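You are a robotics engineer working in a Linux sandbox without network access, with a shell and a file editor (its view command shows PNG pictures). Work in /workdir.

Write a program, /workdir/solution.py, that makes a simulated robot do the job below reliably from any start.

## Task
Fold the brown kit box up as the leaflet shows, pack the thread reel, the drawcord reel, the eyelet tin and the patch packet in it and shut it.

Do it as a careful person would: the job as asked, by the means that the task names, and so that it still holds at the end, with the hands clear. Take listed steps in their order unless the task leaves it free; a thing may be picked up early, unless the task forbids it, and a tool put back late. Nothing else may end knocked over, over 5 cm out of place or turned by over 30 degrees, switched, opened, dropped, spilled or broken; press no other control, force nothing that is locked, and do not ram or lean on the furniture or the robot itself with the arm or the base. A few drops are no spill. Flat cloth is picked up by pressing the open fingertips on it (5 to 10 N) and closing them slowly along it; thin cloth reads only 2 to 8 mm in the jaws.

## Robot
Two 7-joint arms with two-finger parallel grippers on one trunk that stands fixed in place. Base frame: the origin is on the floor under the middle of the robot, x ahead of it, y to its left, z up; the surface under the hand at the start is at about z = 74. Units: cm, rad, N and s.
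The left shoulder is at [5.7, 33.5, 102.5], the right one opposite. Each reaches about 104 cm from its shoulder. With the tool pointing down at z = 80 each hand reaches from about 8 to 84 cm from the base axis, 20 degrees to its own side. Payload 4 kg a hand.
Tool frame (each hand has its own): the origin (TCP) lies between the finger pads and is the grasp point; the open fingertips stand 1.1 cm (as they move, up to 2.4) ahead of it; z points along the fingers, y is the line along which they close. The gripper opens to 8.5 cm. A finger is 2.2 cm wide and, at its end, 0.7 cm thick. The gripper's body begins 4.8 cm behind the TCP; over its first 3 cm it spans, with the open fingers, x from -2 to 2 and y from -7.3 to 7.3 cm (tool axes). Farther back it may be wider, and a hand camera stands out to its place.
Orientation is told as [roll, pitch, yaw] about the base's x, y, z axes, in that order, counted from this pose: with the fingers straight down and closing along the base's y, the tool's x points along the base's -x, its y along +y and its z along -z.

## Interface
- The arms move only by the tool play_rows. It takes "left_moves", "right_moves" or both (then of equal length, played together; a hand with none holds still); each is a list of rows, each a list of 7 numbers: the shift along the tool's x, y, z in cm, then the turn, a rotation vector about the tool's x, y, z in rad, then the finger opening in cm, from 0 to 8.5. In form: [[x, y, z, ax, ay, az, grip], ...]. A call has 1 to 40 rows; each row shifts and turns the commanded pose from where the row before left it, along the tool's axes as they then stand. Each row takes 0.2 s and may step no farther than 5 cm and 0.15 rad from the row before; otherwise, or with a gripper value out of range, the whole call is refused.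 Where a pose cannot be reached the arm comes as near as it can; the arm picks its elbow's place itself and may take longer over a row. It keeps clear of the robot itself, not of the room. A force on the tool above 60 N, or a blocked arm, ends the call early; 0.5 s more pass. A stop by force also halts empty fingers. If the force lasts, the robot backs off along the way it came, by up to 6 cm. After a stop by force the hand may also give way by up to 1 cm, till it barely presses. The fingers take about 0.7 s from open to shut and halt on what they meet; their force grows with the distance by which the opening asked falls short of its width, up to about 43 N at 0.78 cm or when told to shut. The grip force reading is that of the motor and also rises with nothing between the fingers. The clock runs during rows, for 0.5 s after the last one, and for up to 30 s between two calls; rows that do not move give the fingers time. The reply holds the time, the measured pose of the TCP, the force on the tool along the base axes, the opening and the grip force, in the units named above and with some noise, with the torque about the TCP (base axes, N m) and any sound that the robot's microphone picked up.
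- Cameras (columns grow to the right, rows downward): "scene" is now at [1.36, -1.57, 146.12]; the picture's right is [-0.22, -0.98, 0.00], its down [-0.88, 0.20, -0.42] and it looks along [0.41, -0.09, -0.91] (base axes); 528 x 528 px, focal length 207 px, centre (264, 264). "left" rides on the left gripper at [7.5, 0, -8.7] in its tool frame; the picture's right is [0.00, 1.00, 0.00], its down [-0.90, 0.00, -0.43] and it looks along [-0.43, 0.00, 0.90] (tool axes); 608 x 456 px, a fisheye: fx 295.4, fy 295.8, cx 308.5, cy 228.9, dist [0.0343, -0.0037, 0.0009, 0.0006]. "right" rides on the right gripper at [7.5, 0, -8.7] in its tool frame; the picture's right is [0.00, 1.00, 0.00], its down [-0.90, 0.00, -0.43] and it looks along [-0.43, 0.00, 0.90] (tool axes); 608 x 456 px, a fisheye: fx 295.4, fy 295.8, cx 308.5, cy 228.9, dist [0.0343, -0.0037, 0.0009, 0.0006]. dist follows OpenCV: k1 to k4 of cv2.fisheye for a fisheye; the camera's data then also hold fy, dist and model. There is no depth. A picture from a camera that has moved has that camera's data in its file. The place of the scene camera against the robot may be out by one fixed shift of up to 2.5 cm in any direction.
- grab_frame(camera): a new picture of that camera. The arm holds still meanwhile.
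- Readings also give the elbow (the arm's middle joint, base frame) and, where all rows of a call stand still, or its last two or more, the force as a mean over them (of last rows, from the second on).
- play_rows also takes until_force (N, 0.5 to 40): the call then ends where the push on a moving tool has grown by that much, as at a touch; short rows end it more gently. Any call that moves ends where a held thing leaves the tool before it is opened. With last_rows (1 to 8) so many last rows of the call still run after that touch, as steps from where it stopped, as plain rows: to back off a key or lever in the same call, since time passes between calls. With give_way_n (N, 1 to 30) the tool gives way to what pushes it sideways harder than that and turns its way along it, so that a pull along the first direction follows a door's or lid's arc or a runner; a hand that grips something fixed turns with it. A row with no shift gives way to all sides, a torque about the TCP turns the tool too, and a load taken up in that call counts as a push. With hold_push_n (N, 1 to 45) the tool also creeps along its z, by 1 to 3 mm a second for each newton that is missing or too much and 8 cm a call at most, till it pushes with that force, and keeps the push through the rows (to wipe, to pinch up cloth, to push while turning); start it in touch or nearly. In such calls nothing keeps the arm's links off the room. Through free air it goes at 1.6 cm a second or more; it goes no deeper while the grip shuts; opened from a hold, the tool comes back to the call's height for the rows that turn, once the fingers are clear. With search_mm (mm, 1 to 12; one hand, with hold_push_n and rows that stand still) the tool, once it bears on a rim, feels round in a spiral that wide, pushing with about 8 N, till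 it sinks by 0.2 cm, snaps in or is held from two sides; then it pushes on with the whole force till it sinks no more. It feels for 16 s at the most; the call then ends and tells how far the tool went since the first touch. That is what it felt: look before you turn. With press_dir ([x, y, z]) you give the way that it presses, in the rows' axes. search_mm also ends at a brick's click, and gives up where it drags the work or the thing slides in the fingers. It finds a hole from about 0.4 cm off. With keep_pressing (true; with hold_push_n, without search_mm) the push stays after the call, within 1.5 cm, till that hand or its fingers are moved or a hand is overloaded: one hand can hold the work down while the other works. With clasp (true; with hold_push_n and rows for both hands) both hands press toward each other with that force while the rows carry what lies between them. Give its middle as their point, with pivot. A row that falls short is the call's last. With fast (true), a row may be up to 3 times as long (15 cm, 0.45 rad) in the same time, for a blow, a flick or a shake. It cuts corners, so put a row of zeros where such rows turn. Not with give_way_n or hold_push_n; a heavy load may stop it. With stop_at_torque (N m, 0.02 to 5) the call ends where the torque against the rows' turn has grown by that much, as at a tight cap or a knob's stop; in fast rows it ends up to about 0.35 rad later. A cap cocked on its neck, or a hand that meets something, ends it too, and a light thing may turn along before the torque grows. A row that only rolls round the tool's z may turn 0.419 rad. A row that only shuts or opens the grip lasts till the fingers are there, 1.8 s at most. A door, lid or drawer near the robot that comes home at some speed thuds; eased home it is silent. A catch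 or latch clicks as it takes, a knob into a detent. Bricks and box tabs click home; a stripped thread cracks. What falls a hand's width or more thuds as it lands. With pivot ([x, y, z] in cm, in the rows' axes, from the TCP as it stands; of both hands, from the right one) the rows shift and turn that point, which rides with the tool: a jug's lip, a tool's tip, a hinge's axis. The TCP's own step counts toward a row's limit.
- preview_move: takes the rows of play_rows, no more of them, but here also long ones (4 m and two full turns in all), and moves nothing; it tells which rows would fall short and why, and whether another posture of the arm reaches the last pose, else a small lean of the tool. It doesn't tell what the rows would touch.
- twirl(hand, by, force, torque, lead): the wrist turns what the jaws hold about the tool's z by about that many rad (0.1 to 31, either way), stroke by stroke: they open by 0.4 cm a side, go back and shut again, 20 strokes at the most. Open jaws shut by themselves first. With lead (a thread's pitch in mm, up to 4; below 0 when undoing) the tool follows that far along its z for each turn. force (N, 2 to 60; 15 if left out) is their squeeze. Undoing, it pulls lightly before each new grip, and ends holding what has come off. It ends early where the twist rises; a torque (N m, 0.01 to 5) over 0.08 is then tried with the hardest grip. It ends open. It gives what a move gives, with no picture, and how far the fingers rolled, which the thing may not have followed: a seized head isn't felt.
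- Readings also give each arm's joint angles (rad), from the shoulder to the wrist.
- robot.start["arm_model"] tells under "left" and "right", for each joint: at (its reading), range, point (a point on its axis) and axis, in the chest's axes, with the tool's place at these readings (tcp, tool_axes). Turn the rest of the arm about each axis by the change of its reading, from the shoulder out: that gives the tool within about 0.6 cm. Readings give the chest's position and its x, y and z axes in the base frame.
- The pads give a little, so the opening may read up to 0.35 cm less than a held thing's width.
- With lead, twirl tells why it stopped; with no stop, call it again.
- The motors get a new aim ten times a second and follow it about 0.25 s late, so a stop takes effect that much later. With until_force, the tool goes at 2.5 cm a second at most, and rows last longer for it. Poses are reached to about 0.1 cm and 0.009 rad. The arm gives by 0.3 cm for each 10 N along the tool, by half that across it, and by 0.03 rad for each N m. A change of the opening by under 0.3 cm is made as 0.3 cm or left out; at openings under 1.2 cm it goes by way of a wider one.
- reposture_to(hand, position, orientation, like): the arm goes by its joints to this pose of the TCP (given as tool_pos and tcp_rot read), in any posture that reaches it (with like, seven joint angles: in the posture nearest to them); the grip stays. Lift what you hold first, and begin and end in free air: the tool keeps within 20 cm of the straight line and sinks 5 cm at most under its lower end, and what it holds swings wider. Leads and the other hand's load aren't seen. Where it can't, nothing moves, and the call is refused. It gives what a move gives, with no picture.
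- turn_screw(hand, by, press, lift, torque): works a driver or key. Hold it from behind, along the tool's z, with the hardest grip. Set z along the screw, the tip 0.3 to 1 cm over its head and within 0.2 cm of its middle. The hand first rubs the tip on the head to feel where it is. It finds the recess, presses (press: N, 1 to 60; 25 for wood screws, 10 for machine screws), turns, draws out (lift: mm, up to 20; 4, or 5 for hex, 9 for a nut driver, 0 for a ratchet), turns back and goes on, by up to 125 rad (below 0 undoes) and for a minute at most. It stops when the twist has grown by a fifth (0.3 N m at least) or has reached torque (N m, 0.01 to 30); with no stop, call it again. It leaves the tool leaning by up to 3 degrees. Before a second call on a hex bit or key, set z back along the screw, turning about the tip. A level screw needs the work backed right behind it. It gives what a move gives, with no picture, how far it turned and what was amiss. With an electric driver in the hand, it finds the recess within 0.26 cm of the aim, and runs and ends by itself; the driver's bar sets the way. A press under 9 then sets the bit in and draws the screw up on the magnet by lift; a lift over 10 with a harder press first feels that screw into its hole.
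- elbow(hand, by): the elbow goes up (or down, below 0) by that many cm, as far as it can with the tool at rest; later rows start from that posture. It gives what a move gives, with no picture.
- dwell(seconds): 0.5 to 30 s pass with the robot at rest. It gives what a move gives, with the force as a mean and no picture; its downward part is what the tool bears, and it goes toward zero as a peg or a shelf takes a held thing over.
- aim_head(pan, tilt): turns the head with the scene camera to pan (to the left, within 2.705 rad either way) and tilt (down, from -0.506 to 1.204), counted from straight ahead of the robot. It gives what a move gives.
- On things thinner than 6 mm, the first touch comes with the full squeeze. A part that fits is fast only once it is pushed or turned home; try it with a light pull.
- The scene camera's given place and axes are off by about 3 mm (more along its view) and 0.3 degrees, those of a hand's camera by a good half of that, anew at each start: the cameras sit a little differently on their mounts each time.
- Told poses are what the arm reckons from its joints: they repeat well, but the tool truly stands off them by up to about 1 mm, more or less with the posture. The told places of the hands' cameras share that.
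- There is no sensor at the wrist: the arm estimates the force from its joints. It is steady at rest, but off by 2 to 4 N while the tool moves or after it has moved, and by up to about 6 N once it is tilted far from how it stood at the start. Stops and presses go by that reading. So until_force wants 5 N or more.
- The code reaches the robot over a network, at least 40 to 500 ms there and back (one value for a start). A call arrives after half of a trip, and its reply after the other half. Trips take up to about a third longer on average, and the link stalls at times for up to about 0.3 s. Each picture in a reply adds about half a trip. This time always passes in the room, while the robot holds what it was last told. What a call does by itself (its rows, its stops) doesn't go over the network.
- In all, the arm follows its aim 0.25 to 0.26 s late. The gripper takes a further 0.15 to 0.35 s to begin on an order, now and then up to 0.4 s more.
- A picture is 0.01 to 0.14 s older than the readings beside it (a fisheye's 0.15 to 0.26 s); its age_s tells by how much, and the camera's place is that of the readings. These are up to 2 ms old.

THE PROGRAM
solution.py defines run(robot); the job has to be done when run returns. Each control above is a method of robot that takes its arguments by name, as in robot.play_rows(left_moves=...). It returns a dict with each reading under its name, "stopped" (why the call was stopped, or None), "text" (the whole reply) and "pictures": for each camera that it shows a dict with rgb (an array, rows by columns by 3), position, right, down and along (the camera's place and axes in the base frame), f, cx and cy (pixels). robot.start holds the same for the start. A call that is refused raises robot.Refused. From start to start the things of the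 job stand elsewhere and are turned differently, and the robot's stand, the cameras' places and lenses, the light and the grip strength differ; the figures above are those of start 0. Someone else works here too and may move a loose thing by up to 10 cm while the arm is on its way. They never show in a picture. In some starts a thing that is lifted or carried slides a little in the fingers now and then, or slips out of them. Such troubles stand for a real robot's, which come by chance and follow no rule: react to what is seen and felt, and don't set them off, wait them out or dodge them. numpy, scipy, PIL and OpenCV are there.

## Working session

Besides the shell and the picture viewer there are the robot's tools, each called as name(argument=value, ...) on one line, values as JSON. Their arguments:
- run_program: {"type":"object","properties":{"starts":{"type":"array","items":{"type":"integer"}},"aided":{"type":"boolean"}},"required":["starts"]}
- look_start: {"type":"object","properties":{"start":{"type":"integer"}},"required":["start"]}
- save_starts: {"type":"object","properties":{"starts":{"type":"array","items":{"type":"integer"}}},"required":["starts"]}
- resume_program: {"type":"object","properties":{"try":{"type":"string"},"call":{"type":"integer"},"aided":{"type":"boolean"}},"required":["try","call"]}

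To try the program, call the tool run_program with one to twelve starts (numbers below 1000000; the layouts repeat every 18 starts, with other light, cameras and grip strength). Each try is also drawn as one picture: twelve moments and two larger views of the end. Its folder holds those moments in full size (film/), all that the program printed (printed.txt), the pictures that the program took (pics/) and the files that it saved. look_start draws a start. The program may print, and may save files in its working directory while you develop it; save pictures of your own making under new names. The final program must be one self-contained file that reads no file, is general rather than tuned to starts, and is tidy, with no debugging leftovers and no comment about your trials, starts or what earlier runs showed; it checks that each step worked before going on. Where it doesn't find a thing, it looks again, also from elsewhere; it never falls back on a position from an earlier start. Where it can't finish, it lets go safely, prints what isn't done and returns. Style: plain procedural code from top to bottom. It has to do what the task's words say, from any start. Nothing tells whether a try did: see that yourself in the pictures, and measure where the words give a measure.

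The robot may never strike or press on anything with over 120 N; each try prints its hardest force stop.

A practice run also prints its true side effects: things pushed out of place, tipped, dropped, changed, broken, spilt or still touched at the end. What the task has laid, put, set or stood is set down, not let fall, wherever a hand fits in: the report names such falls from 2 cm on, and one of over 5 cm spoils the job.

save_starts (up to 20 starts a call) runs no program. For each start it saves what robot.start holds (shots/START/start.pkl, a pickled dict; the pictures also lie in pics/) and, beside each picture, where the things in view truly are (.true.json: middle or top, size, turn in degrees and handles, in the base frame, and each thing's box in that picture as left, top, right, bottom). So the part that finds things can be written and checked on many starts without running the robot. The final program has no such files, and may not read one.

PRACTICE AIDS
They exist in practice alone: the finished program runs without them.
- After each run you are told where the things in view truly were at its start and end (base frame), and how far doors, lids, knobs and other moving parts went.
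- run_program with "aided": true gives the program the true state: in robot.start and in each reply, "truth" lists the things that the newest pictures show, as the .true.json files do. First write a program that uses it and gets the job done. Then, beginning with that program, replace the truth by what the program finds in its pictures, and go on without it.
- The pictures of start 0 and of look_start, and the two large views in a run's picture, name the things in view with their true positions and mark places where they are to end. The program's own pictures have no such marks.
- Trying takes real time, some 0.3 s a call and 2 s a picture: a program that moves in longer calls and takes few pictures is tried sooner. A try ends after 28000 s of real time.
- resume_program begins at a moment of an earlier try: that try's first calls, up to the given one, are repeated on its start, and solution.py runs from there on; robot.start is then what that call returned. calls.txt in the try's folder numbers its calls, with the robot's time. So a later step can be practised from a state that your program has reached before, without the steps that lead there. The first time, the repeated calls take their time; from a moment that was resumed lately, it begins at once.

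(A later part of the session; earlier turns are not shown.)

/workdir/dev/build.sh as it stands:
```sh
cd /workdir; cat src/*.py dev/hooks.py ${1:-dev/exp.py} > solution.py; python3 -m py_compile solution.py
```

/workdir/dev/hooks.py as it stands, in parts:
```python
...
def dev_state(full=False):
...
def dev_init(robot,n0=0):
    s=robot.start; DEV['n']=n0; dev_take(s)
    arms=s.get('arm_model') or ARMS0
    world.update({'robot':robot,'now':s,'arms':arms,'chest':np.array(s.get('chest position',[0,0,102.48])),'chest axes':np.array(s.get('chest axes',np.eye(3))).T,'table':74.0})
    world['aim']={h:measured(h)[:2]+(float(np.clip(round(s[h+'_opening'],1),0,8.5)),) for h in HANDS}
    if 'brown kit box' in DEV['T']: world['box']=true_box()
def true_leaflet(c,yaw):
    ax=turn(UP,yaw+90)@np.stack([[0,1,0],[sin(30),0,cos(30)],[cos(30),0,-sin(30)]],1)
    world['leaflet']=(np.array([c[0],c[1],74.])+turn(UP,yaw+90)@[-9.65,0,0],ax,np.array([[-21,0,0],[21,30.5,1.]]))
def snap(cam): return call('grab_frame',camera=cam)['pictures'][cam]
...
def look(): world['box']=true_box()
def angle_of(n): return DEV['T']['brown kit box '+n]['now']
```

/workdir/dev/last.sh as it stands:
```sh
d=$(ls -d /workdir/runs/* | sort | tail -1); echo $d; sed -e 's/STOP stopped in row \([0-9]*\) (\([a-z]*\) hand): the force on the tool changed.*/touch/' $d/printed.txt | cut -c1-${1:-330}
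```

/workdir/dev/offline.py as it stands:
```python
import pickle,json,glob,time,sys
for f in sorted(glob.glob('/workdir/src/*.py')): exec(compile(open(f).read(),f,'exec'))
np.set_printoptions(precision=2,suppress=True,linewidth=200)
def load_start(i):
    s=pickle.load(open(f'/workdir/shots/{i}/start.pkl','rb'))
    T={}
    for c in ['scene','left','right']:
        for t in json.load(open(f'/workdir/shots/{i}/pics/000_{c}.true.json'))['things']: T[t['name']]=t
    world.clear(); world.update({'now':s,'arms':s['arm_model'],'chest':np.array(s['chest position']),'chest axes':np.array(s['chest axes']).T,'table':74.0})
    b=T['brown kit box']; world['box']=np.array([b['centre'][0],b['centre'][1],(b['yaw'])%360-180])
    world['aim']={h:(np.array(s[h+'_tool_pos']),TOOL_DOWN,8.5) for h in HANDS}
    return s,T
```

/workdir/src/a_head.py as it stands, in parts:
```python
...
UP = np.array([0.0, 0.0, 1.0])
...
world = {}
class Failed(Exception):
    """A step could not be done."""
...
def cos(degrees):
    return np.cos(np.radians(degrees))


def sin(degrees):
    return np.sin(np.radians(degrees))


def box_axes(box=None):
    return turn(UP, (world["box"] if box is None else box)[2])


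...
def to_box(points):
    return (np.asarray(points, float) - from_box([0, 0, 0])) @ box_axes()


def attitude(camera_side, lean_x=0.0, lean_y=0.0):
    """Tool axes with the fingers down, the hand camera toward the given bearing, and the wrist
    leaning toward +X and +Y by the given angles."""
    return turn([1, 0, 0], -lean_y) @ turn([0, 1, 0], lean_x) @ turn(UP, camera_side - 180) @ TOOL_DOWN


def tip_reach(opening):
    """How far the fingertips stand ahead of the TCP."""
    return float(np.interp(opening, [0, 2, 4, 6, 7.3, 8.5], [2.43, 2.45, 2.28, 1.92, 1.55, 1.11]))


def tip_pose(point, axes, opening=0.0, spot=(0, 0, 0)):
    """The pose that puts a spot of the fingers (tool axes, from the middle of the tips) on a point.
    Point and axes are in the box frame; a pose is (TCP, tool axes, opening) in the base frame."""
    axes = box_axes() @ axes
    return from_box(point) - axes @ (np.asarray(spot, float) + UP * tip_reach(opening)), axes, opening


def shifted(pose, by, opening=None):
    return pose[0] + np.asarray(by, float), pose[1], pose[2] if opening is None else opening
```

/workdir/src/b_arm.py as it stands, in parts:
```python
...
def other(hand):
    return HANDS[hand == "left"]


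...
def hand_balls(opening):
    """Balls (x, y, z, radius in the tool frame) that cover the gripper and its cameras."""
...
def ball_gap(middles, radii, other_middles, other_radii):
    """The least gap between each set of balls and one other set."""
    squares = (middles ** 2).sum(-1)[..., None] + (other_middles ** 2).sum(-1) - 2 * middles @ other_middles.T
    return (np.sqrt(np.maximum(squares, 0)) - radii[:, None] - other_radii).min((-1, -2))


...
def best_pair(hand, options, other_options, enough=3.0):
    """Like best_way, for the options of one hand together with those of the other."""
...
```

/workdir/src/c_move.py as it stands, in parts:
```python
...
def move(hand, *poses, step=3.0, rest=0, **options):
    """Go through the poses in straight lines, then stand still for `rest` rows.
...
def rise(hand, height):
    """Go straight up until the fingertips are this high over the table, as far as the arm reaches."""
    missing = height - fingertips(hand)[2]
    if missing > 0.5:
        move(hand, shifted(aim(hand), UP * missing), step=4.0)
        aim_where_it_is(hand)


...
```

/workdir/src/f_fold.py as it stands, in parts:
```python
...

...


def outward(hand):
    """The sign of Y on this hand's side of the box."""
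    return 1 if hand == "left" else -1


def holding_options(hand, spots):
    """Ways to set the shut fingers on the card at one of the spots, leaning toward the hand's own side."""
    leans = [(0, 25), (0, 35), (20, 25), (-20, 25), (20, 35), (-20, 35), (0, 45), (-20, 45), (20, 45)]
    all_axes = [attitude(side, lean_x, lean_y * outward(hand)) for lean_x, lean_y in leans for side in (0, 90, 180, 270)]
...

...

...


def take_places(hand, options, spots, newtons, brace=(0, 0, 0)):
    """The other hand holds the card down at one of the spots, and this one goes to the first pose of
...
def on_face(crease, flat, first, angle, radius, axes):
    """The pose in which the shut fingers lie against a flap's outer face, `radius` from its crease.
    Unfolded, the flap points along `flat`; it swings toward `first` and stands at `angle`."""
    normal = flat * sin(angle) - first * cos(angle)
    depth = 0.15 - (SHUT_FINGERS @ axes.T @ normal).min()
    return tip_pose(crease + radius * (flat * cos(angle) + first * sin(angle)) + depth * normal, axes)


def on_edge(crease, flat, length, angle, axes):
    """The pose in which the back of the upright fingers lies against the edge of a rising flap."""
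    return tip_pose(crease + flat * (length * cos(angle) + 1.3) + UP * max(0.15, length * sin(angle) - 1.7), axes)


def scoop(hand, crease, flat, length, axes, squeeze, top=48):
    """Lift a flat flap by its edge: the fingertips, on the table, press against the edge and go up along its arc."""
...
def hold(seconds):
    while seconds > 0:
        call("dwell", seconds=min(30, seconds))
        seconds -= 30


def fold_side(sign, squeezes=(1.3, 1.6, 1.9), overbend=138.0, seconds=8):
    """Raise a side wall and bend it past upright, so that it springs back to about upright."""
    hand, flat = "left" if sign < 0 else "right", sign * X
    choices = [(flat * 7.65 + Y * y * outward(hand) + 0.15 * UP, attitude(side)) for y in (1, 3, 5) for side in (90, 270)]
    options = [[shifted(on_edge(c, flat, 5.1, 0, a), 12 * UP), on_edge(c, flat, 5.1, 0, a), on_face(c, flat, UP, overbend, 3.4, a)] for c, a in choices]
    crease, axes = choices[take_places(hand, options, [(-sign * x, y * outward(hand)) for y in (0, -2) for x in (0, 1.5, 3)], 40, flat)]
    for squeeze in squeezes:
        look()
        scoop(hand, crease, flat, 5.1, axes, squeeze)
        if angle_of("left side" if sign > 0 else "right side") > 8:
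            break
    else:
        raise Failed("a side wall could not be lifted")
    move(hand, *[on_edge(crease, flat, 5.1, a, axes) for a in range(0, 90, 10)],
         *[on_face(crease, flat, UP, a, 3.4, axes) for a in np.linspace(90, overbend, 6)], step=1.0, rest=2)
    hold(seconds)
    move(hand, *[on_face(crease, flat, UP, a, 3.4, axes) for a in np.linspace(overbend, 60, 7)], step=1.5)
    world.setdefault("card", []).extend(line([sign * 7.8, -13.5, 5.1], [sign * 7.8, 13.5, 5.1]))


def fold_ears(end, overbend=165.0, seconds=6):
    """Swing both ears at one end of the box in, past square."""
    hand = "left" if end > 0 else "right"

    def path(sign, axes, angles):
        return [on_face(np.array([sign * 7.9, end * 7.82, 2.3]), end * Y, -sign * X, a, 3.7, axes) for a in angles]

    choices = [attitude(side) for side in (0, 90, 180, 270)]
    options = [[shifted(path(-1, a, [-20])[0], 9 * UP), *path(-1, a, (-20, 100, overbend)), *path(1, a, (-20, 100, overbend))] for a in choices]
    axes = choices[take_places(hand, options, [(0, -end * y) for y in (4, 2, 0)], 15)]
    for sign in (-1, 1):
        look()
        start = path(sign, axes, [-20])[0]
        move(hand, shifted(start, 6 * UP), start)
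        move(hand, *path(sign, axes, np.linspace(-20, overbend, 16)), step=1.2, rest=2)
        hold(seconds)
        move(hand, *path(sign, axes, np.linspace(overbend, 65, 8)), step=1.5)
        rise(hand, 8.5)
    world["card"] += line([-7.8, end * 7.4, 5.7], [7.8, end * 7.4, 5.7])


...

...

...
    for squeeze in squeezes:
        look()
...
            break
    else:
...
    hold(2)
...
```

```bash
cd /workdir; sh dev/last.sh 150 | grep -v -e travel -e rise -e set_open
```

```text
/workdir/runs/014_start2
margin 2.8362368337251658 4 17
#3 take_places:388<fold_side r[1.51 0.03 1.28] F[-0.  0.  1.] w0.0
#4 press_down:353<take_places r[ 1.51 -0.09  0.87] F[-1.  6. 38.] w0.0 box=[ 44.1 -22.2  74.1  -1.    0. ]
#7 scoop:412<fold_side l[-14.11   5.03   0.62] F[ 1. -1.  1.] w0.0
#8 scoop:413<fold_side l[-14.13   5.07  -0.04] F[ 1. -2.  1.] w0.0 touch
#9 scoop:415<fold_side l[-13.26   4.87  -0.04] F[-7. -2.  4.] w0.0
#10 scoop:417<fold_side l[-12.79   4.92   1.26] F[ 0. -2.  1.] w0.0
#11 scoop:417<fold_side l[-12.23   4.96   2.58] F[-2. -0.  0.] w0.0
#12 scoop:417<fold_side l[-11.38   4.96   3.59] F[-1. -1.  1.] w0.0
#13 scoop:418<fold_side l[-14.24   5.     3.81] F[ 2. -3. -0.] w0.0
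#14 scoop:412<fold_side l[-14.08   4.93   0.58] F[ 3. -3.  2.] w0.0
#15 scoop:413<fold_side l[-14.08   4.94   0.  ] F[-1. -2.  2.] w0.0 touch
#16 scoop:415<fold_side l[-13.31   4.94  -0.04] F[-8. -3.  2.] w0.0
#17 scoop:417<fold_side l[-13.19   4.96   0.95] F[-6. -2. -1.] w0.0 Rs=11
#18 scoop:417<fold_side l[-12.08   5.01   2.45] F[ 0. -1.  1.] w0.0 Rs=0
#19 scoop:417<fold_side l[-11.21   4.98   3.47] F[-0. -1.  1.] w0.0
#20 scoop:418<fold_side l[-14.25   5.02   3.67] F[ 1. -4.  1.] w0.0
#21 scoop:412<fold_side l[-14.07   5.     0.46] F[-0. -0.  3.] w0.0
#22 scoop:413<fold_side l[-14.05   4.96  -0.01] F[-0. -1.  1.] w0.0 touch
#23 scoop:415<fold_side l[-13.25   4.99  -0.04] F[-9. -0.  5.] w0.0
#24 scoop:417<fold_side l[-13.14   5.     0.91] F[-9. -3. -0.] w0.0 Rs=10
#25 scoop:417<fold_side l[-11.91   4.98   2.47] F[-1. -0.  2.] w0.0 Rs=1
#26 scoop:417<fold_side l[-11.19   5.02   3.46] F[ 0. -1.  1.] w0.0
#27 scoop:418<fold_side l[-14.29   5.     3.78] F[-1. -0.  2.] w0.0
#28 scoop:412<fold_side l[-14.14   5.04   0.56] F[-0. -0.  2.] w0.0
#29 scoop:413<fold_side l[-14.16   5.01  -0.03] F[ 0. -2.  0.] w0.0 touch
#30 scoop:415<fold_side l[-13.2    5.    -0.04] F[-14.   2.   6.] w0.0
#31 scoop:417<fold_side l[-13.07   5.01   0.92] F[-11.  -1.   1.] w0.0 Rs=12
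#32 scoop:417<fold_side l[-12.62   5.03   2.12] F[-11.   1.   3.] w0.0 Rs=26 box=[ 44.3 -22.3  74.1  -2.    0. ]
#33 scoop:417<fold_side l[-11.75   5.01   3.37] F[-13.   1.   6.] w0.0 Rs=44
#34 scoop:418<fold_side l[-14.2    5.04   3.8 ] F[ 2. -2.  1.] w0.0 Rs=18
#35 fold_side:440 l[-5.73  4.91  3.04] F[-3. -2.  2.] w0.0 Rs=131
#36 hold:423<fold_side dwell
#37 fold_side:443 l[-11.66   4.97   1.76] F[ 0. -2.  3.] w0.0 Rs=72
#38  l[-5.58  4.96  3.04] F[-3. -0.  4.] w0.0 Rs=132
10  Rs=132 Ls=0 Rfe=-0 Lfe=-0 Rbe=0 Lbe=0 FW=-0 WT=-0 IW=-0 BW=0 box=[ 44.3 -22.3  74.1  -2.    0. ]
#40  l[-11.59   5.05   1.74] F[-2. -1.  2.] w0.0 Rs=79
#41  l[-5.53  5.01  3.02] F[-5. -2.  3.] w0.0 Rs=133
20  Rs=132 Ls=0 Rfe=-0 Lfe=-0 Rbe=0 Lbe=0 FW=-0 WT=-0 IW=-0 BW=0 box=[ 44.3 -22.3  74.1  -2.    0. ]
#43  l[-11.63   5.02   1.81] F[-1. -2.  0.] w0.0 Rs=79
#44  l[-5.53  4.99  3.06] F[-4. -1.  2.] w0.0 Rs=132
30  Rs=132 Ls=0 Rfe=0 Lfe=-0 Rbe=0 Lbe=0 FW=-0 WT=-0 IW=-0 BW=0 box=[ 44.3 -22.3  74.1  -2.    0. ]
#46  l[-11.59   4.98   1.84] F[-1. -2.  2.] w0.0 Rs=79
#47  l[-5.51  4.97  3.11] F[-3. -2.  2.] w0.0 Rs=132
60  Rs=132 Ls=0 Rfe=0 Lfe=-0 Rbe=0 Lbe=0 FW=-0 WT=-0 IW=-0 BW=0 box=[ 44.3 -22.4  74.1  -2.    0. ]
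#50  l[-11.57   5.03   1.84] F[-0. -2.  2.] w0.0 Rs=79
#51  l[-5.51  4.97  3.09] F[-4. -1.  2.] w0.0 Rs=132
120  Rs=132 Ls=0 Rfe=0 Lfe=-0 Rbe=0 Lbe=0 FW=-0 WT=-0 IW=-0 BW=0 box=[ 44.3 -22.4  74.1  -2.    0. ]
#56  l[-11.51   5.02   1.85] F[ 1. -2.  2.] w0.0 Rs=79
margin 2.717131331280015 5 13
#62 take_places:388<fold_side l[-1.56 -0.01  1.26] F[ 1. -1. -0.] w0.0 Rs=77
#63 press_down:353<take_places l[-1.46  0.14  0.69] F[-7.  4. 40.] w0.0 Rs=68
#65 scoop:412<fold_side r[14.14 -4.91  0.73] F[ 0. -1.  0.] w0.0
#66 scoop:413<fold_side r[14.14 -4.96 -0.07] F[ 1. -1.  3.] w0.0 touch
#67 scoop:415<fold_side r[13.34 -5.01 -0.05] F[6. 0. 1.] w0.0
#68 scoop:417<fold_side r[13.17 -5.03  1.24] F[ 7.  1. -2.] w0.0 Ls=14
#69 scoop:417<fold_side r[12.17 -5.06  2.45] F[ 1. -0.  1.] w0.0 Ls=0
#70 scoop:417<fold_side r[11.38 -5.04  3.53] F[ 1.  0. -1.] w0.0
#71 scoop:418<fold_side r[14.16 -4.97  3.76] F[-0. -0. -0.] w0.0
#72 scoop:412<fold_side r[14.08 -4.98  0.67] F[-1. -0.  1.] w0.0
#73 scoop:413<fold_side r[14.03 -5.04 -0.04] F[ 2. -1.  3.] w0.0 touch
#74 scoop:415<fold_side r[13.28 -4.97  0.04] F[10.  0. -0.] w0.0
#75 scoop:417<fold_side r[13.1  -5.02  1.22] F[ 8.  1. -3.] w0.0 Ls=14
#76 scoop:417<fold_side r[12.1  -5.    2.49] F[-0.  0.  1.] w0.0 Ls=7
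#77 scoop:417<fold_side r[11.28 -5.01  3.5 ] F[ 2. -1. -0.] w0.0
#78 scoop:418<fold_side r[14.34 -4.99  3.75] F[-0. -1.  1.] w0.0
#79 scoop:412<fold_side r[14.14 -4.96  0.54] F[ 1. -1.  2.] w0.0
#80 scoop:413<fold_side r[14.15 -4.95 -0.03] F[ 1. -1.  2.] w0.0 touch
#81 scoop:415<fold_side r[13.81 -5.03  0.44] F[19.  1.  2.] w0.0 Ls=12
#82 scoop:417<fold_side r[13.36 -5.04  1.59] F[15.  0.  2.] w0.0 Ls=26
#83 scoop:417<fold_side r[12.6  -5.05  2.76] F[11.  1.  3.] w0.0 Ls=41 box=[ 44.4 -22.6  74.1  -2.    0. ]
#84 scoop:417<fold_side r[11.56 -5.07  3.7 ] F[8. 0. 3.] w0.0 Ls=56
#85 scoop:418<fold_side r[14.26 -5.04  3.77] F[-1. -0.  1.] w0.0 Ls=26
#86 fold_side:440 r[ 5.72 -5.11  3.1 ] F[ 4. -0.  2.] w0.0 Ls=132
#87 hold:423<fold_side dwell
#88 fold_side:443 r[11.66 -5.06  1.7 ] F[ 1. -0.  1.] w0.0 Ls=78
margin 3.7731783363370974 0 3
#92 take_places:388<fold_ears r[ 0.01 -4.48  1.37] F[ 0. -0.  2.] w0.0
#93 press_down:353<take_places r[ 0.08 -4.7   0.66] F[-2.  4. 19.] w0.0
#95 fold_ears:460 l[-10.71  10.73   2.32] F[-0.  0.  1.] w0.0
#96 fold_ears:461 l[-5.4   4.7   2.31] F[-1. -1.  1.] w0.0 Rs=73 Rfe=157
#97 hold:423<fold_ears dwell
#98 fold_ears:463 l[-5.27 10.97  2.31] F[ 1. -1.  2.] w0.0 Rfe=93
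#100 fold_ears:460 l[10.65 10.61  2.21] F[ 0. -0.  2.] w0.0
#101 fold_ears:461 l[5.4  4.55 2.24] F[-1. -0.  2.] w0.0 Ls=72 Lfe=157
#102 hold:423<fold_ears dwell
#103 fold_ears:463 l[ 5.25 10.85  2.29] F[ 0. -2. -2.] w0.0 Lfe=93
margin 1.9659986529717413 0 1
#108 take_places:388<fold_ears l[0.15 4.35 1.73] F[-2. -1.  9.] w0.0
#109 press_down:353<take_places l[0.25 4.27 1.75] F[-5. -1. 20.] w0.0 Rfe=95 Lfe=95
#111 fold_ears:460 r[-10.74 -10.77   2.37] F[ 1. -1.  0.] w0.0
#112 fold_ears:461 r[-5.42 -4.63  2.38] F[ 2. -1.  1.] w0.0 Rbe=157
#113 hold:423<fold_ears dwell
#114 fold_ears:463 r[ -5.34 -10.95   2.36] F[1. 1. 0.] w0.0 Rbe=94
#116 fold_ears:460 r[ 10.67 -10.82   2.27] F[1. 0. 0.] w0.0
#117 fold_ears:461 r[ 5.4  -4.67  2.32] F[-0. -0.  0.] w0.0 Lbe=156
#118 hold:423<fold_ears dwell
#119 fold_ears:463 r[  5.18 -11.08   2.34] F[-0. -1.  0.] w0.0 Lbe=93
#125 snap:529 grab_frame [taken: ]
 Rs=73 Ls=72 Rfe=94 Rbe=94 Lbe=93 BW=-0 Lid=0 Rw=0 Lw=0 Fl=0 box=[ 44.6 -22.1  74.2  -2.    0. ]
```

```bash
cd /workdir
python3 - <<'EOF'
s=open('src/f_fold.py').read()
s=s.replace('''    return [[tip_pose([*spot, z], axes) for z in (12.0, 1.3)] for spot in spots for axes in all_axes]
''','''    balls, card = hand_balls(0.0), np.reshape(world.get("card", [0, 0, -50]), (-1, 3))

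    def is_clear(spot, axes):
        middles = (balls[:, :3] - UP * tip_reach(0)) @ axes.T + [*spot, 0.4]
        return ball_gap(middles, balls[:, 3], card, np.zeros(len(card))) > 0.2

    return [[tip_pose([*spot, z], axes) for z in (12.0, 1.3)] for spot in spots for axes in all_axes if is_clear(spot, axes)]
''')
s=s.replace('''def outward(hand):''','''def line(start, end):
    return list(np.linspace(start, end, 11))


def outward(hand):''')
s=s.replace("squeezes=(1.0, 1.4, 1.8), overbend=136.0, seconds=20","squeezes=(1.3, 1.6, 1.9), overbend=138.0, seconds=8")
s=s.replace("overbend=165.0, seconds=15","overbend=165.0, seconds=6")
s=s.replace("[(-sign * 1.5, y * outward(hand)) for y in (0, -2)]","[(-sign * x, y * outward(hand)) for y in (0, -2) for x in (0, 1.5, 3)]")
s=s.replace("    return hand, crease, flat, axes\n","    world.setdefault(\"card\", []).extend(line([sign * 7.8, -13.5, 5.1], [sign * 7.8, 13.5, 5.1]))\n")
s=s.replace("[(0, -end * 4.5)], 20)]","[(0, -end * y) for y in (4, 2, 0)], 15)]")
s=s.replace("        rise(hand, 8.5)\n","        rise(hand, 8.5)\n    world[\"card\"] += line([-7.8, end * 7.4, 5.7], [7.8, end * 7.4, 5.7])\n")
s+='''

def fold_front(squeezes=(0.6, 1.0, 1.4)):
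    """Raise the front wall and roll the inner wall over the ears, down until its tabs click into the floor."""
    hand, crease = "left", np.array([0, 8.15, 0.15])

    def rolled(angle, axes):
        hinge = crease + 5.1 * UP + 0.7 * (UP * cos(angle / 2) - Y * sin(angle / 2))
        return on_face(hinge, UP, -Y, angle, 3.3, axes)

    choices = [attitude(side) for side in (0, 180)]
    options = [[shifted(on_edge(crease, Y, 10.55, 0, a), 12 * UP), on_edge(crease, Y, 10.55, 0, a), rolled(90, a), rolled(180, a)] for a in choices]
    axes = choices[take_places(hand, options, [(0, -y) for y in (4, 3, 2)], 30, Y)]
    for squeeze in squeezes:
        look()
        scoop(hand, crease, Y, 10.55, axes, squeeze, 40)
        if angle_of("front wall") + angle_of("inner wall") > 8:
            break
    else:
        raise Failed("the front wall could not be lifted")
    for a in (0, 30, 60): move(hand, *[on_edge(crease, Y, 10.55, b, axes) for b in (a, a + 10, a + 20, a + 30)], step=1.5, rest=2)
    for a in range(15, 196, 15):
        move(hand, rolled(a, axes), step=1.0, rest=2)
    hold(2)
    move(hand, rolled(150, axes), step=1.0)
    rise(hand, 9)
'''
open('src/f_fold.py','w').write(s)
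EOF
cat > dev/exp.py <<'EOF'
def run(robot):
    dev_init(robot)
    true_leaflet([77,-20],-98)
    fold_side(-1)
    look()
    fold_side(1)
    look()
    fold_ears(1)
    look()
    fold_ears(-1)
    look()
    fold_front()
    snap('left')
    print(dev_state(True))
EOF
sh dev/build.sh
```

```text
(no output)
```

run_program(starts=[2], aided=true)

```text
start 2: the program crashed; ended at 221 s after 66 calls; force stops 0; side effects: kit box is still touched; picture: runs/015_start2/film.png
truly, at the start (base frame, cm): brown kit box middle [44.1, -22.2, 74.1], turned 178.0 degrees; thread reel middle [36.9, 2.9, 75.6], turned 80.0 degrees; brown kit box inside top [44.1, -22.3, 74.3], turned 178.0 degrees; drawcord reel middle [48.8, 15.1, 75.2], turned 59.0 degrees; eyelet tin middle [37.3, 10.6, 75.0], turned -76.0 degrees; patch packet middle [49.5, 2.9, 75.1], turned -96.0 degrees; red long-sleeved top middle [69.1, 29.3, 76.4], its own corners (two of the hem, then the upper outer ends) [[70.4, 38.9, 74.5], [77.9, 20.7, 74.3], [71.6, 25.0, 74.8], [63.6, 28.7, 74.3]], the middle of its top edge [75.7, 31.7, 74.1], 20% lying open; brown kit box left side middle [54.3, -22.4, 74.1], turned to -0.0 degrees (shut 90.0, open 0.0); brown kit box left front ear middle [54.6, -11.7, 74.1], turned to -0.0 degrees (shut 90.0, open 0.0); brown kit box front wall middle [44.4, -11.4, 74.1], turned to -0.0 degrees (shut 90.0, open 0.0); brown kit box inner wall middle [44.6, -5.7, 74.1], turned to 0.0 degrees (shut 90.0, open 0.0); brown kit box wall top middle [44.5, -8.6, 74.1], turned to -0.0 degrees (shut 90.0, open 0.0); brown kit box left back ear middle [54.0, -33.1, 74.1], turned to 0.0 degrees (shut 90.0, open 0.0); brown kit box back wall middle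 [43.8, -32.9, 74.1], turned to -0.0 degrees (shut 90.0, open 0.0); brown kit box right side middle [33.9, -21.9, 74.1], turned to -0.0 degrees (shut 90.0, open 0.0); brown kit box right front ear middle [34.2, -11.2, 74.1], turned to -0.0 degrees (shut 90.0, open 0.0)
truly, at the end (base frame, cm): brown kit box middle [44.6, -22.4, 74.1], turned 178.0 degrees; thread reel middle [36.9, 2.9, 75.6], turned 80.0 degrees; brown kit box inside top [44.6, -22.5, 74.3], turned 178.0 degrees; drawcord reel middle [48.8, 15.1, 75.2], turned 59.0 degrees; eyelet tin middle [37.3, 10.6, 75.0], turned -76.0 degrees; patch packet middle [49.5, 2.9, 75.1], turned -96.0 degrees; brown kit box left front ear middle [50.6, -14.9, 77.5], turned to 92.1 degrees (shut 90.0, open 0.0); brown kit box front wall middle [45.0, -11.6, 74.2], turned to 0.0 degrees (shut 90.0, open 0.0); brown kit box left back ear middle [50.1, -30.3, 77.5], turned to 91.9 degrees (shut 90.0, open 0.0); brown kit box left side middle [53.1, -22.7, 76.6], turned to 72.2 degrees (shut 90.0, open 0.0); brown kit box wall top middle [45.1, -8.8, 74.2], turned to -0.0 degrees (shut 90.0, open 0.0); brown kit box right side middle [34.5, -22.0, 74.9], turned to 16.6 degrees (shut 90.0, open 0.0); brown kit box back wall middle [44.3, -33.1, 74.1], turned to 0.0 degrees (shut 90.0, open 0.0); brown kit box right front ear middle [35.0, -11.3, 74.9], turned to 0.0 degrees (shut 90.0, open 0.0); brown kit box inner wall middle [45.2, -5.9, 74.2], turned to -0.0 degrees (shut 90.0, open 0.0); brown kit box left lid wing middle [53.0, -43.9, 74.1], turned to 0.0 degrees (shut 90.0, open 0.0)
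truly, parts that move: brown kit box left side turns from 90 (shut) to 0 (open) degrees: -0 at the start, -0 to 134.3 on the way, 72.2 at the end; brown kit box left front ear turns from 90 (shut) to 0 (open) degrees: -0 at the start, -0.3 to 156.7 on the way, 92.1 at the end; brown kit box front wall turns from 90 (shut) to 0 (open) degrees: -0 at the start, -0 to 0.1 on the way, 0 at the end; brown kit box inner wall turns from 90 (shut) to 0 (open) degrees: 0 at the start, 0 to 0 on the way, -0 at the end; brown kit box wall top turns from 90 (shut) to 0 (open) degrees: -0 at the start, -0 to -0 on the way, -0 at the end; brown kit box left back ear turns from 90 (shut) to 0 (open) degrees: 0 at the start, -0.3 to 155.7 on the way, 91.9 at the end; brown kit box back wall turns from 90 (shut) to 0 (open) degrees: -0 at the start, -0 to -0 on the way, 0 at the end; brown kit box right side turns from 90 (shut) to 0 (open) degrees: -0 at the start, -0 to 41.5 on the way, 16.6 at the end
 1.4 ] F[0. 1. 0.] w0.0
#39 press_down:353<take_places r[-0.03 -4.19  0.66] F[-1.  1. 14.] w0.0
#40 travel:331<take_places l[-10.69  10.72  11.28] F[-1. -1.  1.] w0.0 dq0.02
#41 fold_ears:470 l[-10.7   10.73   2.32] F[-0. -4. -1.] w0.0
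#42 fold_ears:471 l[-5.47  4.64  2.31] F[-0. -2.  2.] w0.0
#43 hold:433<fold_ears dwell
#44 fold_ears:473 l[-5.26 11.02  2.36] F[-0. -3.  1.] w0.0
#45 rise:291<fold_ears l[-5.26 10.94  8.46] F[-0. -2.  2.] w0.0
#46 fold_ears:470 l[10.7  10.87  2.27] F[-1. -0.  1.] w0.0
#47 fold_ears:471 l[5.42 4.68 2.3 ] F[-1. -1.  2.] w0.0 Ls=74 Lfe=157
#48 hold:433<fold_ears dwell Ls=73
#49 fold_ears:473 l[ 5.26 10.97  2.31] F[-1. -3.  1.] w0.0 Lfe=92
#50 rise:291<fold_ears l[ 5.25 11.    8.53] F[ 1. -2.  1.] w0.0
margin 1.6548978573858673 0 0
#51 rise:291<take_places l[ 5.25 10.96 11.93] F[-1. -1.  1.] w0.0
#52 rise:291<take_places r[-0.13 -4.42 11.51] F[-1. -0. -0.] w0.0
#53 travel:331<take_places l[ 0.04  2.01 12.04] F[-1. -2.  1.] w0.0 dq0.07
#54 take_places:398<fold_ears l[-0.02  1.96  1.41] F[ 0. -1.  1.] w0.0
#55 press_down:353<take_places l[0.01 2.21 0.7 ] F[-4.  2. 15.] w0.0
#56 travel:331<take_places r[-10.7  -10.73  11.37] F[-1.  1.  1.] w0.0 dq0.05
#57 fold_ears:470 r[-10.71 -10.68   2.29] F[0. 0. 0.] w0.0
#58 fold_ears:471 r[-5.46 -4.61  2.38] F[ 2. -2.  0.] w0.0
#59 hold:433<fold_ears dwell
#60 fold_ears:473 r[ -5.27 -10.93   2.36] F[1. 0. 0.] w0.0
#61 rise:291<fold_ears r[ -5.27 -10.91   8.42] F[-0.  0. -0.] w0.0
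#62 fold_ears:470 r[ 10.73 -10.72   2.38] F[0. 0. 0.] w0.0
#63 fold_ears:471 r[ 5.41 -4.63  2.43] F[-1. -0.  0.] w0.0 Lbe=156
#64 hold:433<fold_ears dwell
#65 fold_ears:473 r[  5.33 -10.97   2.44] F[-1. -0.  0.] w0.0 Lbe=92
#66 rise:291<fold_ears r[  5.31 -10.88   8.37] F[ 0. -1. -1.] w0.0
margin -1.572066439652052 0 1
Traceback (most recent call last):
  File "solution.py", line 581, in run
    fold_front()
    ~~~~~~~~~~^^
  File "solution.py", line 488, in fold_front
    axes = choices[take_places(hand, options, [(0, -y) for y in (4, 3, 2)], 30, Y)]
                   ~~~~~~~~~~~^^^^^^^^^^^^^^^^^^^^^^^^^^^^^^^^^^^^^^^^^^^^^^^^^^^^
  File "solution.py", line 391, in take_places
    raise Failed("there is no room for both hands at the box")
<run_path>.Failed: there is no room for both hands at the box
```

```bash
cd /workdir; sh dev/last.sh 170 | grep -v -e travel -e rise -e set_open
```

```text
/workdir/runs/015_start2
margin 2.2422769694155074 4 17
#3 take_places:398<fold_side r[0.03 0.02 1.32] F[-1.  0.  1.] w0.0
#4 press_down:353<take_places r[-0.06 -0.1   0.86] F[-3.  6. 41.] w0.0 box=[ 44.1 -22.2  74.1  -1.    0. ]
#7 scoop:422<fold_side l[-14.21   5.07   0.65] F[0. 1. 2.] w0.0
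#8 scoop:423<fold_side l[-14.18   5.03  -0.04] F[-2. -4.  2.] w0.0 touch
#9 scoop:425<fold_side l[-13.14   4.98  -0.03] F[-15.   2.   5.] w0.0
#10 scoop:427<fold_side l[-12.86   5.02   0.82] F[-11.  -2.  -0.] w0.0 Rs=10 box=[ 44.3 -22.3  74.1  -2.    0. ]
#11 scoop:427<fold_side l[-12.43   5.02   2.03] F[-11.   0.   1.] w0.0 Rs=24
#12 scoop:427<fold_side l[-11.55   4.99   3.32] F[-13.   1.   4.] w0.0 Rs=42
#13 scoop:428<fold_side l[-14.28   4.99   3.8 ] F[ 1. -2.  1.] w0.0 Rs=17
#14 fold_side:450 l[-5.44  5.03  2.88] F[ 0. -3.  0.] w0.0
#15 hold:433<fold_side dwell
#16 fold_side:453 l[-11.68   5.05   1.71] F[-1. -2.  2.] w0.0
margin 1.6545012635035188 5 4
#22 take_places:398<fold_side l[0.01 0.01 1.31] F[-4.  1.  2.] w0.0
#23 press_down:353<take_places l[0.29 0.22 0.39] F[-14.   5.  39.] w0.0
#25 scoop:422<fold_side r[14.1  -5.01  0.62] F[ 0. -1.  2.] w0.0 box=[ 44.5 -22.4  74.1  -2.    0. ]
#26 scoop:423<fold_side r[14.16 -4.95 -0.04] F[-0. -2.  3.] w0.0 touch
#27 scoop:425<fold_side r[13.19 -5.09  0.29] F[20. -1. -0.] w0.0 Ls=4
#28 scoop:427<fold_side r[12.92 -5.11  1.55] F[16. -1.  1.] w0.0 Ls=19
#29 scoop:427<fold_side r[12.34 -5.14  2.75] F[14. -0.  4.] w0.0 Ls=34
#30 scoop:427<fold_side r[11.51 -5.1   3.72] F[13. -2.  6.] w0.0 Ls=48
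#31 scoop:428<fold_side r[14.27 -5.05  3.75] F[-2. -1.  0.] w0.0 Ls=21
#32 fold_side:450 r[ 5.63 -5.06  2.94] F[ 4. -1.  3.] w0.0 Ls=134
#33 hold:433<fold_side dwell
#34 fold_side:453 r[11.7  -5.02  1.66] F[-1. -0.  1.] w0.0 Ls=79
margin 3.334863843345347 0 3
#38 take_places:398<fold_ears r[ 0.07 -4.01  1.4 ] F[0. 1. 0.] w0.0
#39 press_down:353<take_places r[-0.03 -4.19  0.66] F[-1.  1. 14.] w0.0
#41 fold_ears:470 l[-10.7   10.73   2.32] F[-0. -4. -1.] w0.0
#42 fold_ears:471 l[-5.47  4.64  2.31] F[-0. -2.  2.] w0.0
#43 hold:433<fold_ears dwell
#44 fold_ears:473 l[-5.26 11.02  2.36] F[-0. -3.  1.] w0.0
#46 fold_ears:470 l[10.7  10.87  2.27] F[-1. -0.  1.] w0.0
#47 fold_ears:471 l[5.42 4.68 2.3 ] F[-1. -1.  2.] w0.0 Ls=74 Lfe=157
#48 hold:433<fold_ears dwell Ls=73
#49 fold_ears:473 l[ 5.26 10.97  2.31] F[-1. -3.  1.] w0.0 Lfe=92
margin 1.6548978573858673 0 0
#54 take_places:398<fold_ears l[-0.02  1.96  1.41] F[ 0. -1.  1.] w0.0
#55 press_down:353<take_places l[0.01 2.21 0.7 ] F[-4.  2. 15.] w0.0
#57 fold_ears:470 r[-10.71 -10.68   2.29] F[0. 0. 0.] w0.0
#58 fold_ears:471 r[-5.46 -4.61  2.38] F[ 2. -2.  0.] w0.0
#59 hold:433<fold_ears dwell
#60 fold_ears:473 r[ -5.27 -10.93   2.36] F[1. 0. 0.] w0.0
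#62 fold_ears:470 r[ 10.73 -10.72   2.38] F[0. 0. 0.] w0.0
#63 fold_ears:471 r[ 5.41 -4.63  2.43] F[-1. -0.  0.] w0.0 Lbe=156
#64 hold:433<fold_ears dwell
#65 fold_ears:473 r[  5.33 -10.97   2.44] F[-1. -0.  0.] w0.0 Lbe=92
margin -1.572066439652052 0 1
Traceback (most recent call last):
  File "solution.py", line 581, in run
    fold_front()
    ~~~~~~~~~~^^
  File "solution.py", line 488, in fold_front
    axes = choices[take_places(hand, options, [(0, -y) for y in (4, 3, 2)], 30, Y)]
                   ~~~~~~~~~~~^^^^^^^^^^^^^^^^^^^^^^^^^^^^^^^^^^^^^^^^^^^^^^^^^^^^
  File "solution.py", line 391, in take_places
    raise Failed("there is no room for both hands at the box")
<run_path>.Failed: there is no room for both hands at the box
```

```bash
cd /workdir && cat > dev/t2.py <<'EOF'
exec(open('/workdir/dev/offline.py').read())
for i in range(18):
    s,T=load_start(i)
    names=[n for n in T if not n.startswith('brown')]
    print(i,world['box'],{n.split()[0]:np.round(to_box(T[n]['centre'])[:2]).astype(int).tolist() for n in names},[ (T[n]['centre'],T[n].get('yaw')) for n in names if 'leaf' in n], s['head pan, tilt'])
EOF
python3 dev/t2.py; python3 -c "
import cv2,numpy as np
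ims=[cv2.imread(f'/workdir/shots/{i}/pics/000_scene.png')[60:360,30:500] for i in range(18)]
ims=[cv2.putText(cv2.resize(im,(376,240)),str(i),(5,25),0,0.8,(0,0,255),2) for i,im in enumerate(ims)]+[np.zeros((240,376,3),np.uint8)]*2
cv2.imwrite('dev/m0.png',np.vstack([np.hstack(ims[i:i+4]) for i in range(0,20,4)]))"
```

```text
0 [ 46.1 -20.8  13. ] {'thread': [-4, 38], 'drawcord': [9, 45], 'eyelet': [-1, 46], 'patch': [7, 32], 'red': [31, 55]} [] [-0.222, 1.134]
1 [ 39.9 -17.3 -32. ] {'thread': [-22, 29], 'drawcord': [-21, 38], 'eyelet': [-31, 33], 'patch': [-15, 32], 'red': [-12, 65], 'leaflet': [22, 23]} [([70.8, -9.8, 87.3], -88.0)] [0.024, 0.925]
2 [ 44.1 -22.2  -2. ] {'thread': [-8, 25], 'drawcord': [3, 37], 'eyelet': [-8, 33], 'patch': [5, 25], 'red': [23, 52]} [] [0.094, 1.192]
3 [ 37.9 -28.4  -9. ] {'thread': [-4, 38], 'drawcord': [-3, 45], 'eyelet': [-10, 44], 'patch': [3, 38], 'red': [16, 66], 'leaflet': [32, 18]} [([72.0, -15.2, 87.3], -80.0)] [-0.246, 1.201]
4 [ 63.2 -22.8  11. ] {'thread': [2, 36], 'drawcord': [16, 39], 'eyelet': [4, 42], 'patch': [14, 26]} [] [-0.187, 0.705]
5 [ 41.9 -15.2  -7. ] {'thread': [-14, 30], 'drawcord': [-7, 35], 'eyelet': [-20, 38], 'patch': [-4, 26], 'leaflet': [24, 7], 'red': [10, 56]} [([66.3, -11.4, 87.3], -94.0)] [-0.012, 1.114]
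6 [ 39.3 -22.1   0. ] {'thread': [-7, 35], 'drawcord': [2, 45], 'eyelet': [-8, 45], 'patch': [0, 34], 'red': [20, 61], 'leaflet': [25, 12]} [([64.3, -10.6, 87.3], -84.0)] [-0.087, 1.145]
7 [ 40.2 -17.4   8. ] {'thread': [-5, 24], 'drawcord': [12, 32], 'eyelet': [-1, 37], 'patch': [7, 24], 'red': [31, 48]} [] [-0.072, 1.201]
8 [ 51.9 -11.1 -33. ] {'thread': [-25, 12], 'drawcord': [-19, 29], 'eyelet': [-30, 20], 'patch': [-15, 20]} [] [-0.017, 0.922]
9 [ 50.9 -29.4  15. ] {'thread': [-3, 27], 'drawcord': [6, 40], 'eyelet': [-3, 40], 'patch': [6, 26], 'red': [31, 47]} [] [-0.367, 1.063]
10 [ 45.2 -14.3  -5. ] {'thread': [-5, 23], 'drawcord': [4, 30], 'eyelet': [-7, 32], 'patch': [2, 23]} [] [-0.089, 1.049]
11 [ 39.6 -17.3  18. ] {'thread': [2, 29], 'drawcord': [16, 36], 'eyelet': [6, 38], 'patch': [14, 26], 'leaflet': [30, -4]} [([69.3, -12.0, 87.3], -89.0)] [-0.089, 1.201]
12 [ 47.6 -18.8 -14. ] {'thread': [-19, 36], 'drawcord': [-11, 48], 'eyelet': [-18, 44], 'patch': [-5, 36], 'red': [6, 66]} [] [0.01, 0.977]
13 [ 42.  -17.5  18. ] {'thread': [6, 32], 'drawcord': [22, 34], 'eyelet': [12, 38], 'patch': [15, 28], 'leaflet': [34, -6]} [([76.1, -12.8, 87.3], -92.0)] [-0.002, 1.126]
14 [ 43.  -19.4 -27. ] {'thread': [-25, 25], 'drawcord': [-17, 40], 'eyelet': [-28, 33], 'patch': [-13, 31], 'red': [-8, 62]} [] [-0.148, 1.201]
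15 [ 45.3 -21.2  13. ] {'thread': [-2, 29], 'drawcord': [10, 37], 'eyelet': [3, 42], 'patch': [12, 28]} [] [-0.054, 1.072]
16 [ 41.4 -27.1 -12. ] {'thread': [-12, 21], 'drawcord': [-1, 38], 'eyelet': [-16, 32], 'patch': [-2, 26], 'leaflet': [30, 8]} [([72.6, -25.5, 87.3], -77.0)] [-0.211, 1.096]
17 [ 46.8 -24.8 -21. ] {'thread': [-17, 34], 'drawcord': [-13, 46], 'eyelet': [-20, 42], 'patch': [-7, 38]} [] [-0.129, 0.976]
```

View /workdir/dev/m0.png

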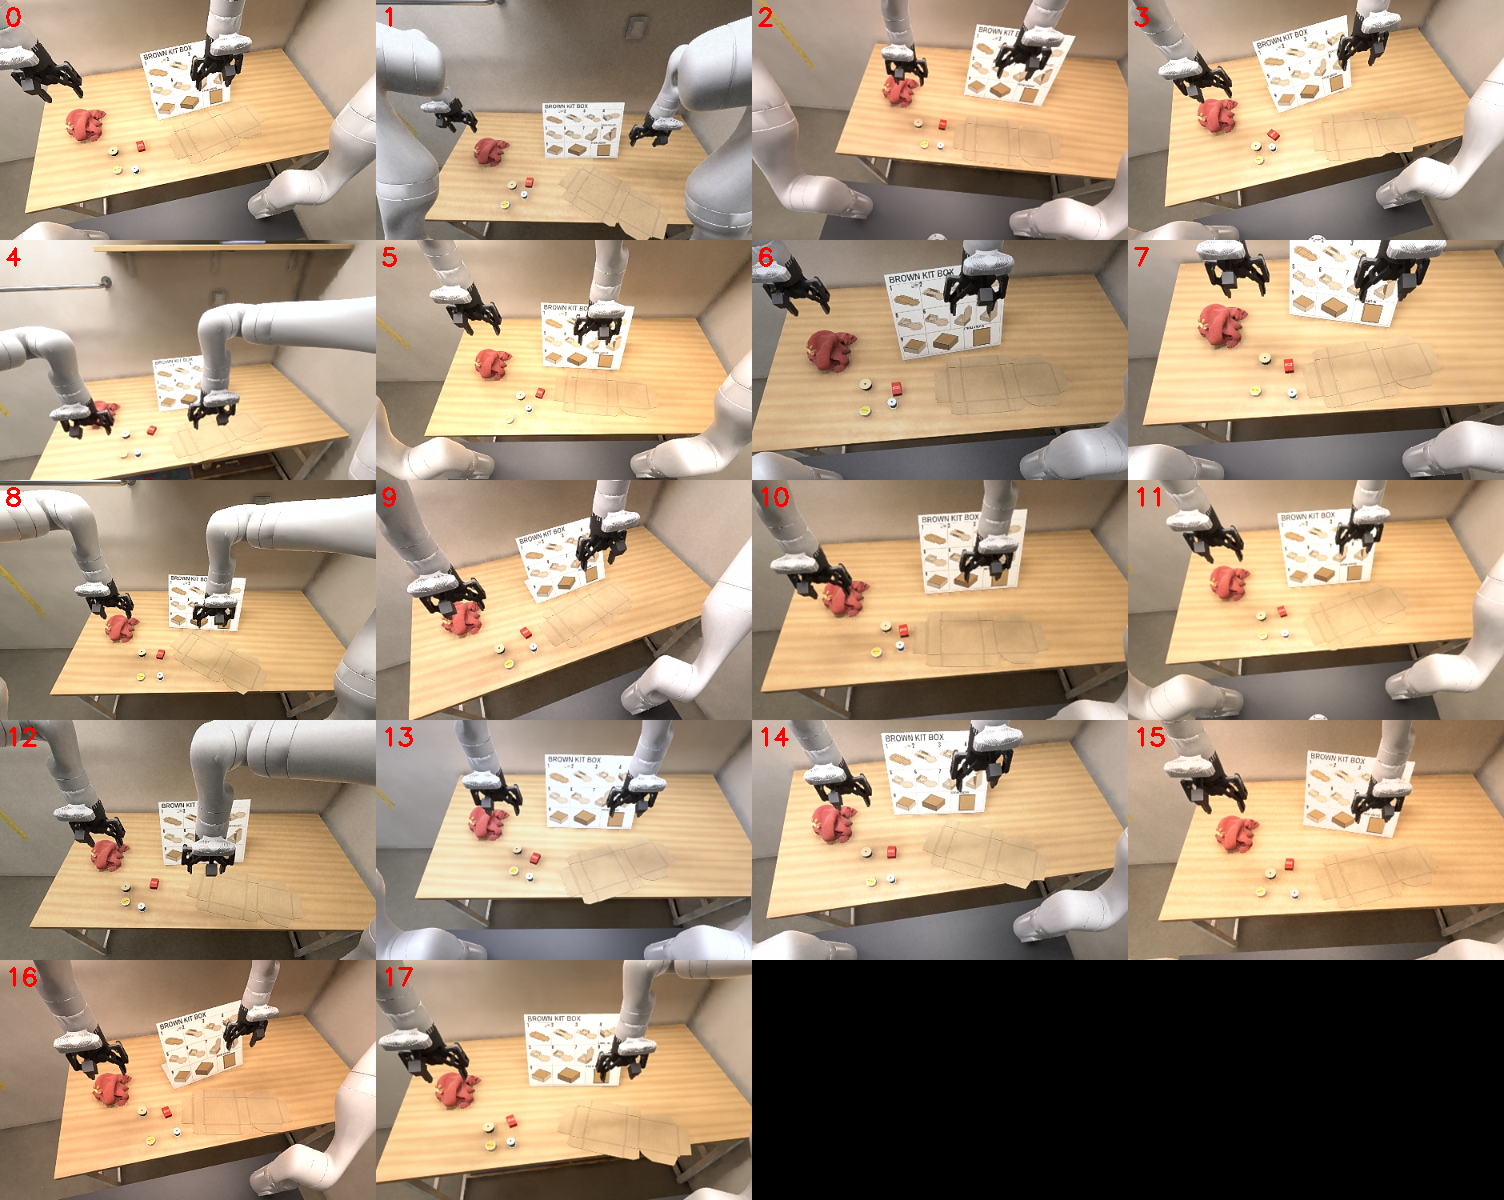

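```bash
cd /workdir && python3 - <<'EOF'
s=open('src/f_fold.py').read()
s=s.replace("max(0.15, length * sin(angle) - 1.7)","max(0.15, length * sin(angle) - 2.6)")
s=s.replace("leans = [(0, 25), (0, 35), (20, 25), (-20, 25), (20, 35), (-20, 35), (0, 45), (-20, 45), (20, 45)]",
"leans = [(0, 25), (0, 15), (0, 35), (20, 15), (-20, 15), (20, 25), (-20, 25), (20, 35), (-20, 35), (0, 45), (-20, 45), (20, 45)]")
s+='''

def raise_back(squeezes=(0.3, 0.6, 1.0)):
    """Raise the back wall, with the lid on it, until it meets the ears."""
    hand, crease, length = "right", np.array([0, -8.15, 0.15]), 24.65
    choices = [attitude(side) for side in (0, 180)]
    options = [[shifted(on_edge(crease, -Y, length, 0, a), 12 * UP), *[on_edge(crease, -Y, length, b, a) for b in (0, 50, 100)]] for a in choices]
    axes = choices[take_places(hand, options, [(0, y) for y in (3, 2, 1)], 20)]
    for squeeze in squeezes:
        look()
        scoop(hand, crease, -Y, length, axes, squeeze, 36)
        if angle_of("back wall") + angle_of("lid") + angle_of("lid flap") > 8:
            break
    else:
        raise Failed("the lid could not be lifted")
    move(hand, shifted(on_edge(crease, -Y, length, 0, axes), -box_axes() @ Y))
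    for a in (0, 35, 70): move(hand, *[on_edge(crease, -Y, length, b, axes) for b in np.linspace(a, a + 35, 8)], step=2.0, rest=2)
    hold(8)
    move(hand, *[on_edge(crease, -Y, length, b, axes) for b in np.linspace(105, 35, 12)], step=3.0)
'''
open('src/f_fold.py','w').write(s)
EOF
cat > dev/t3.py <<'EOF'
exec(open('/workdir/dev/offline.py').read())
exec(open('/workdir/dev/hooks.py').read())
s,T=load_start(2); true_leaflet([77,-20],-98)
world['card']=line([-7.8,-13.5,5.1],[-7.8,13.5,5.1])+line([7.8,-13.5,5.1],[7.8,13.5,5.1])+line([-7.8,7.4,5.7],[7.8,7.4,5.7])+line([-7.8,-7.4,5.7],[7.8,-7.4,5.7])
class Stop(Exception): pass
def take_places(hand, options, spots, newtons, brace=(0,0,0)):
    holds=holding_options(other(hand), spots); t=time.time()
    (number, q), (hold, hold_q), margin = best_pair(hand, options, holds)
    print(hand,len(holds),number,to_box(holds[hold][1][0]),-holds[hold][1][1][:,2],holds[hold][1][1][:,0],'margin',round(margin,2),round(time.time()-t,2)); raise Stop
for f in (fold_front,raise_back):
    try: f()
    except Stop: pass
EOF
python3 dev/t3.py
cat > dev/exp.py <<'EOF'
def run(robot):
    dev_init(robot)
    true_leaflet([77,-20],-98)
    fold_side(-1)
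    look()
    fold_side(1)
    look()
    fold_ears(1)
    look()
    fold_ears(-1)
    look()
    fold_front()
    snap('left')
    print(dev_state(True))
EOF
sh dev/build.sh
```

```text
left 8 0 [ 0.   -3.03  3.5 ] [-0.01 -0.42  0.91] [-0.03 -0.91 -0.42] margin -1.57 0.02
right 10 0 [-0.    3.03  3.5 ] [0.01 0.42 0.91] [ 0.03  0.91 -0.42] margin 1.86 0.02
```

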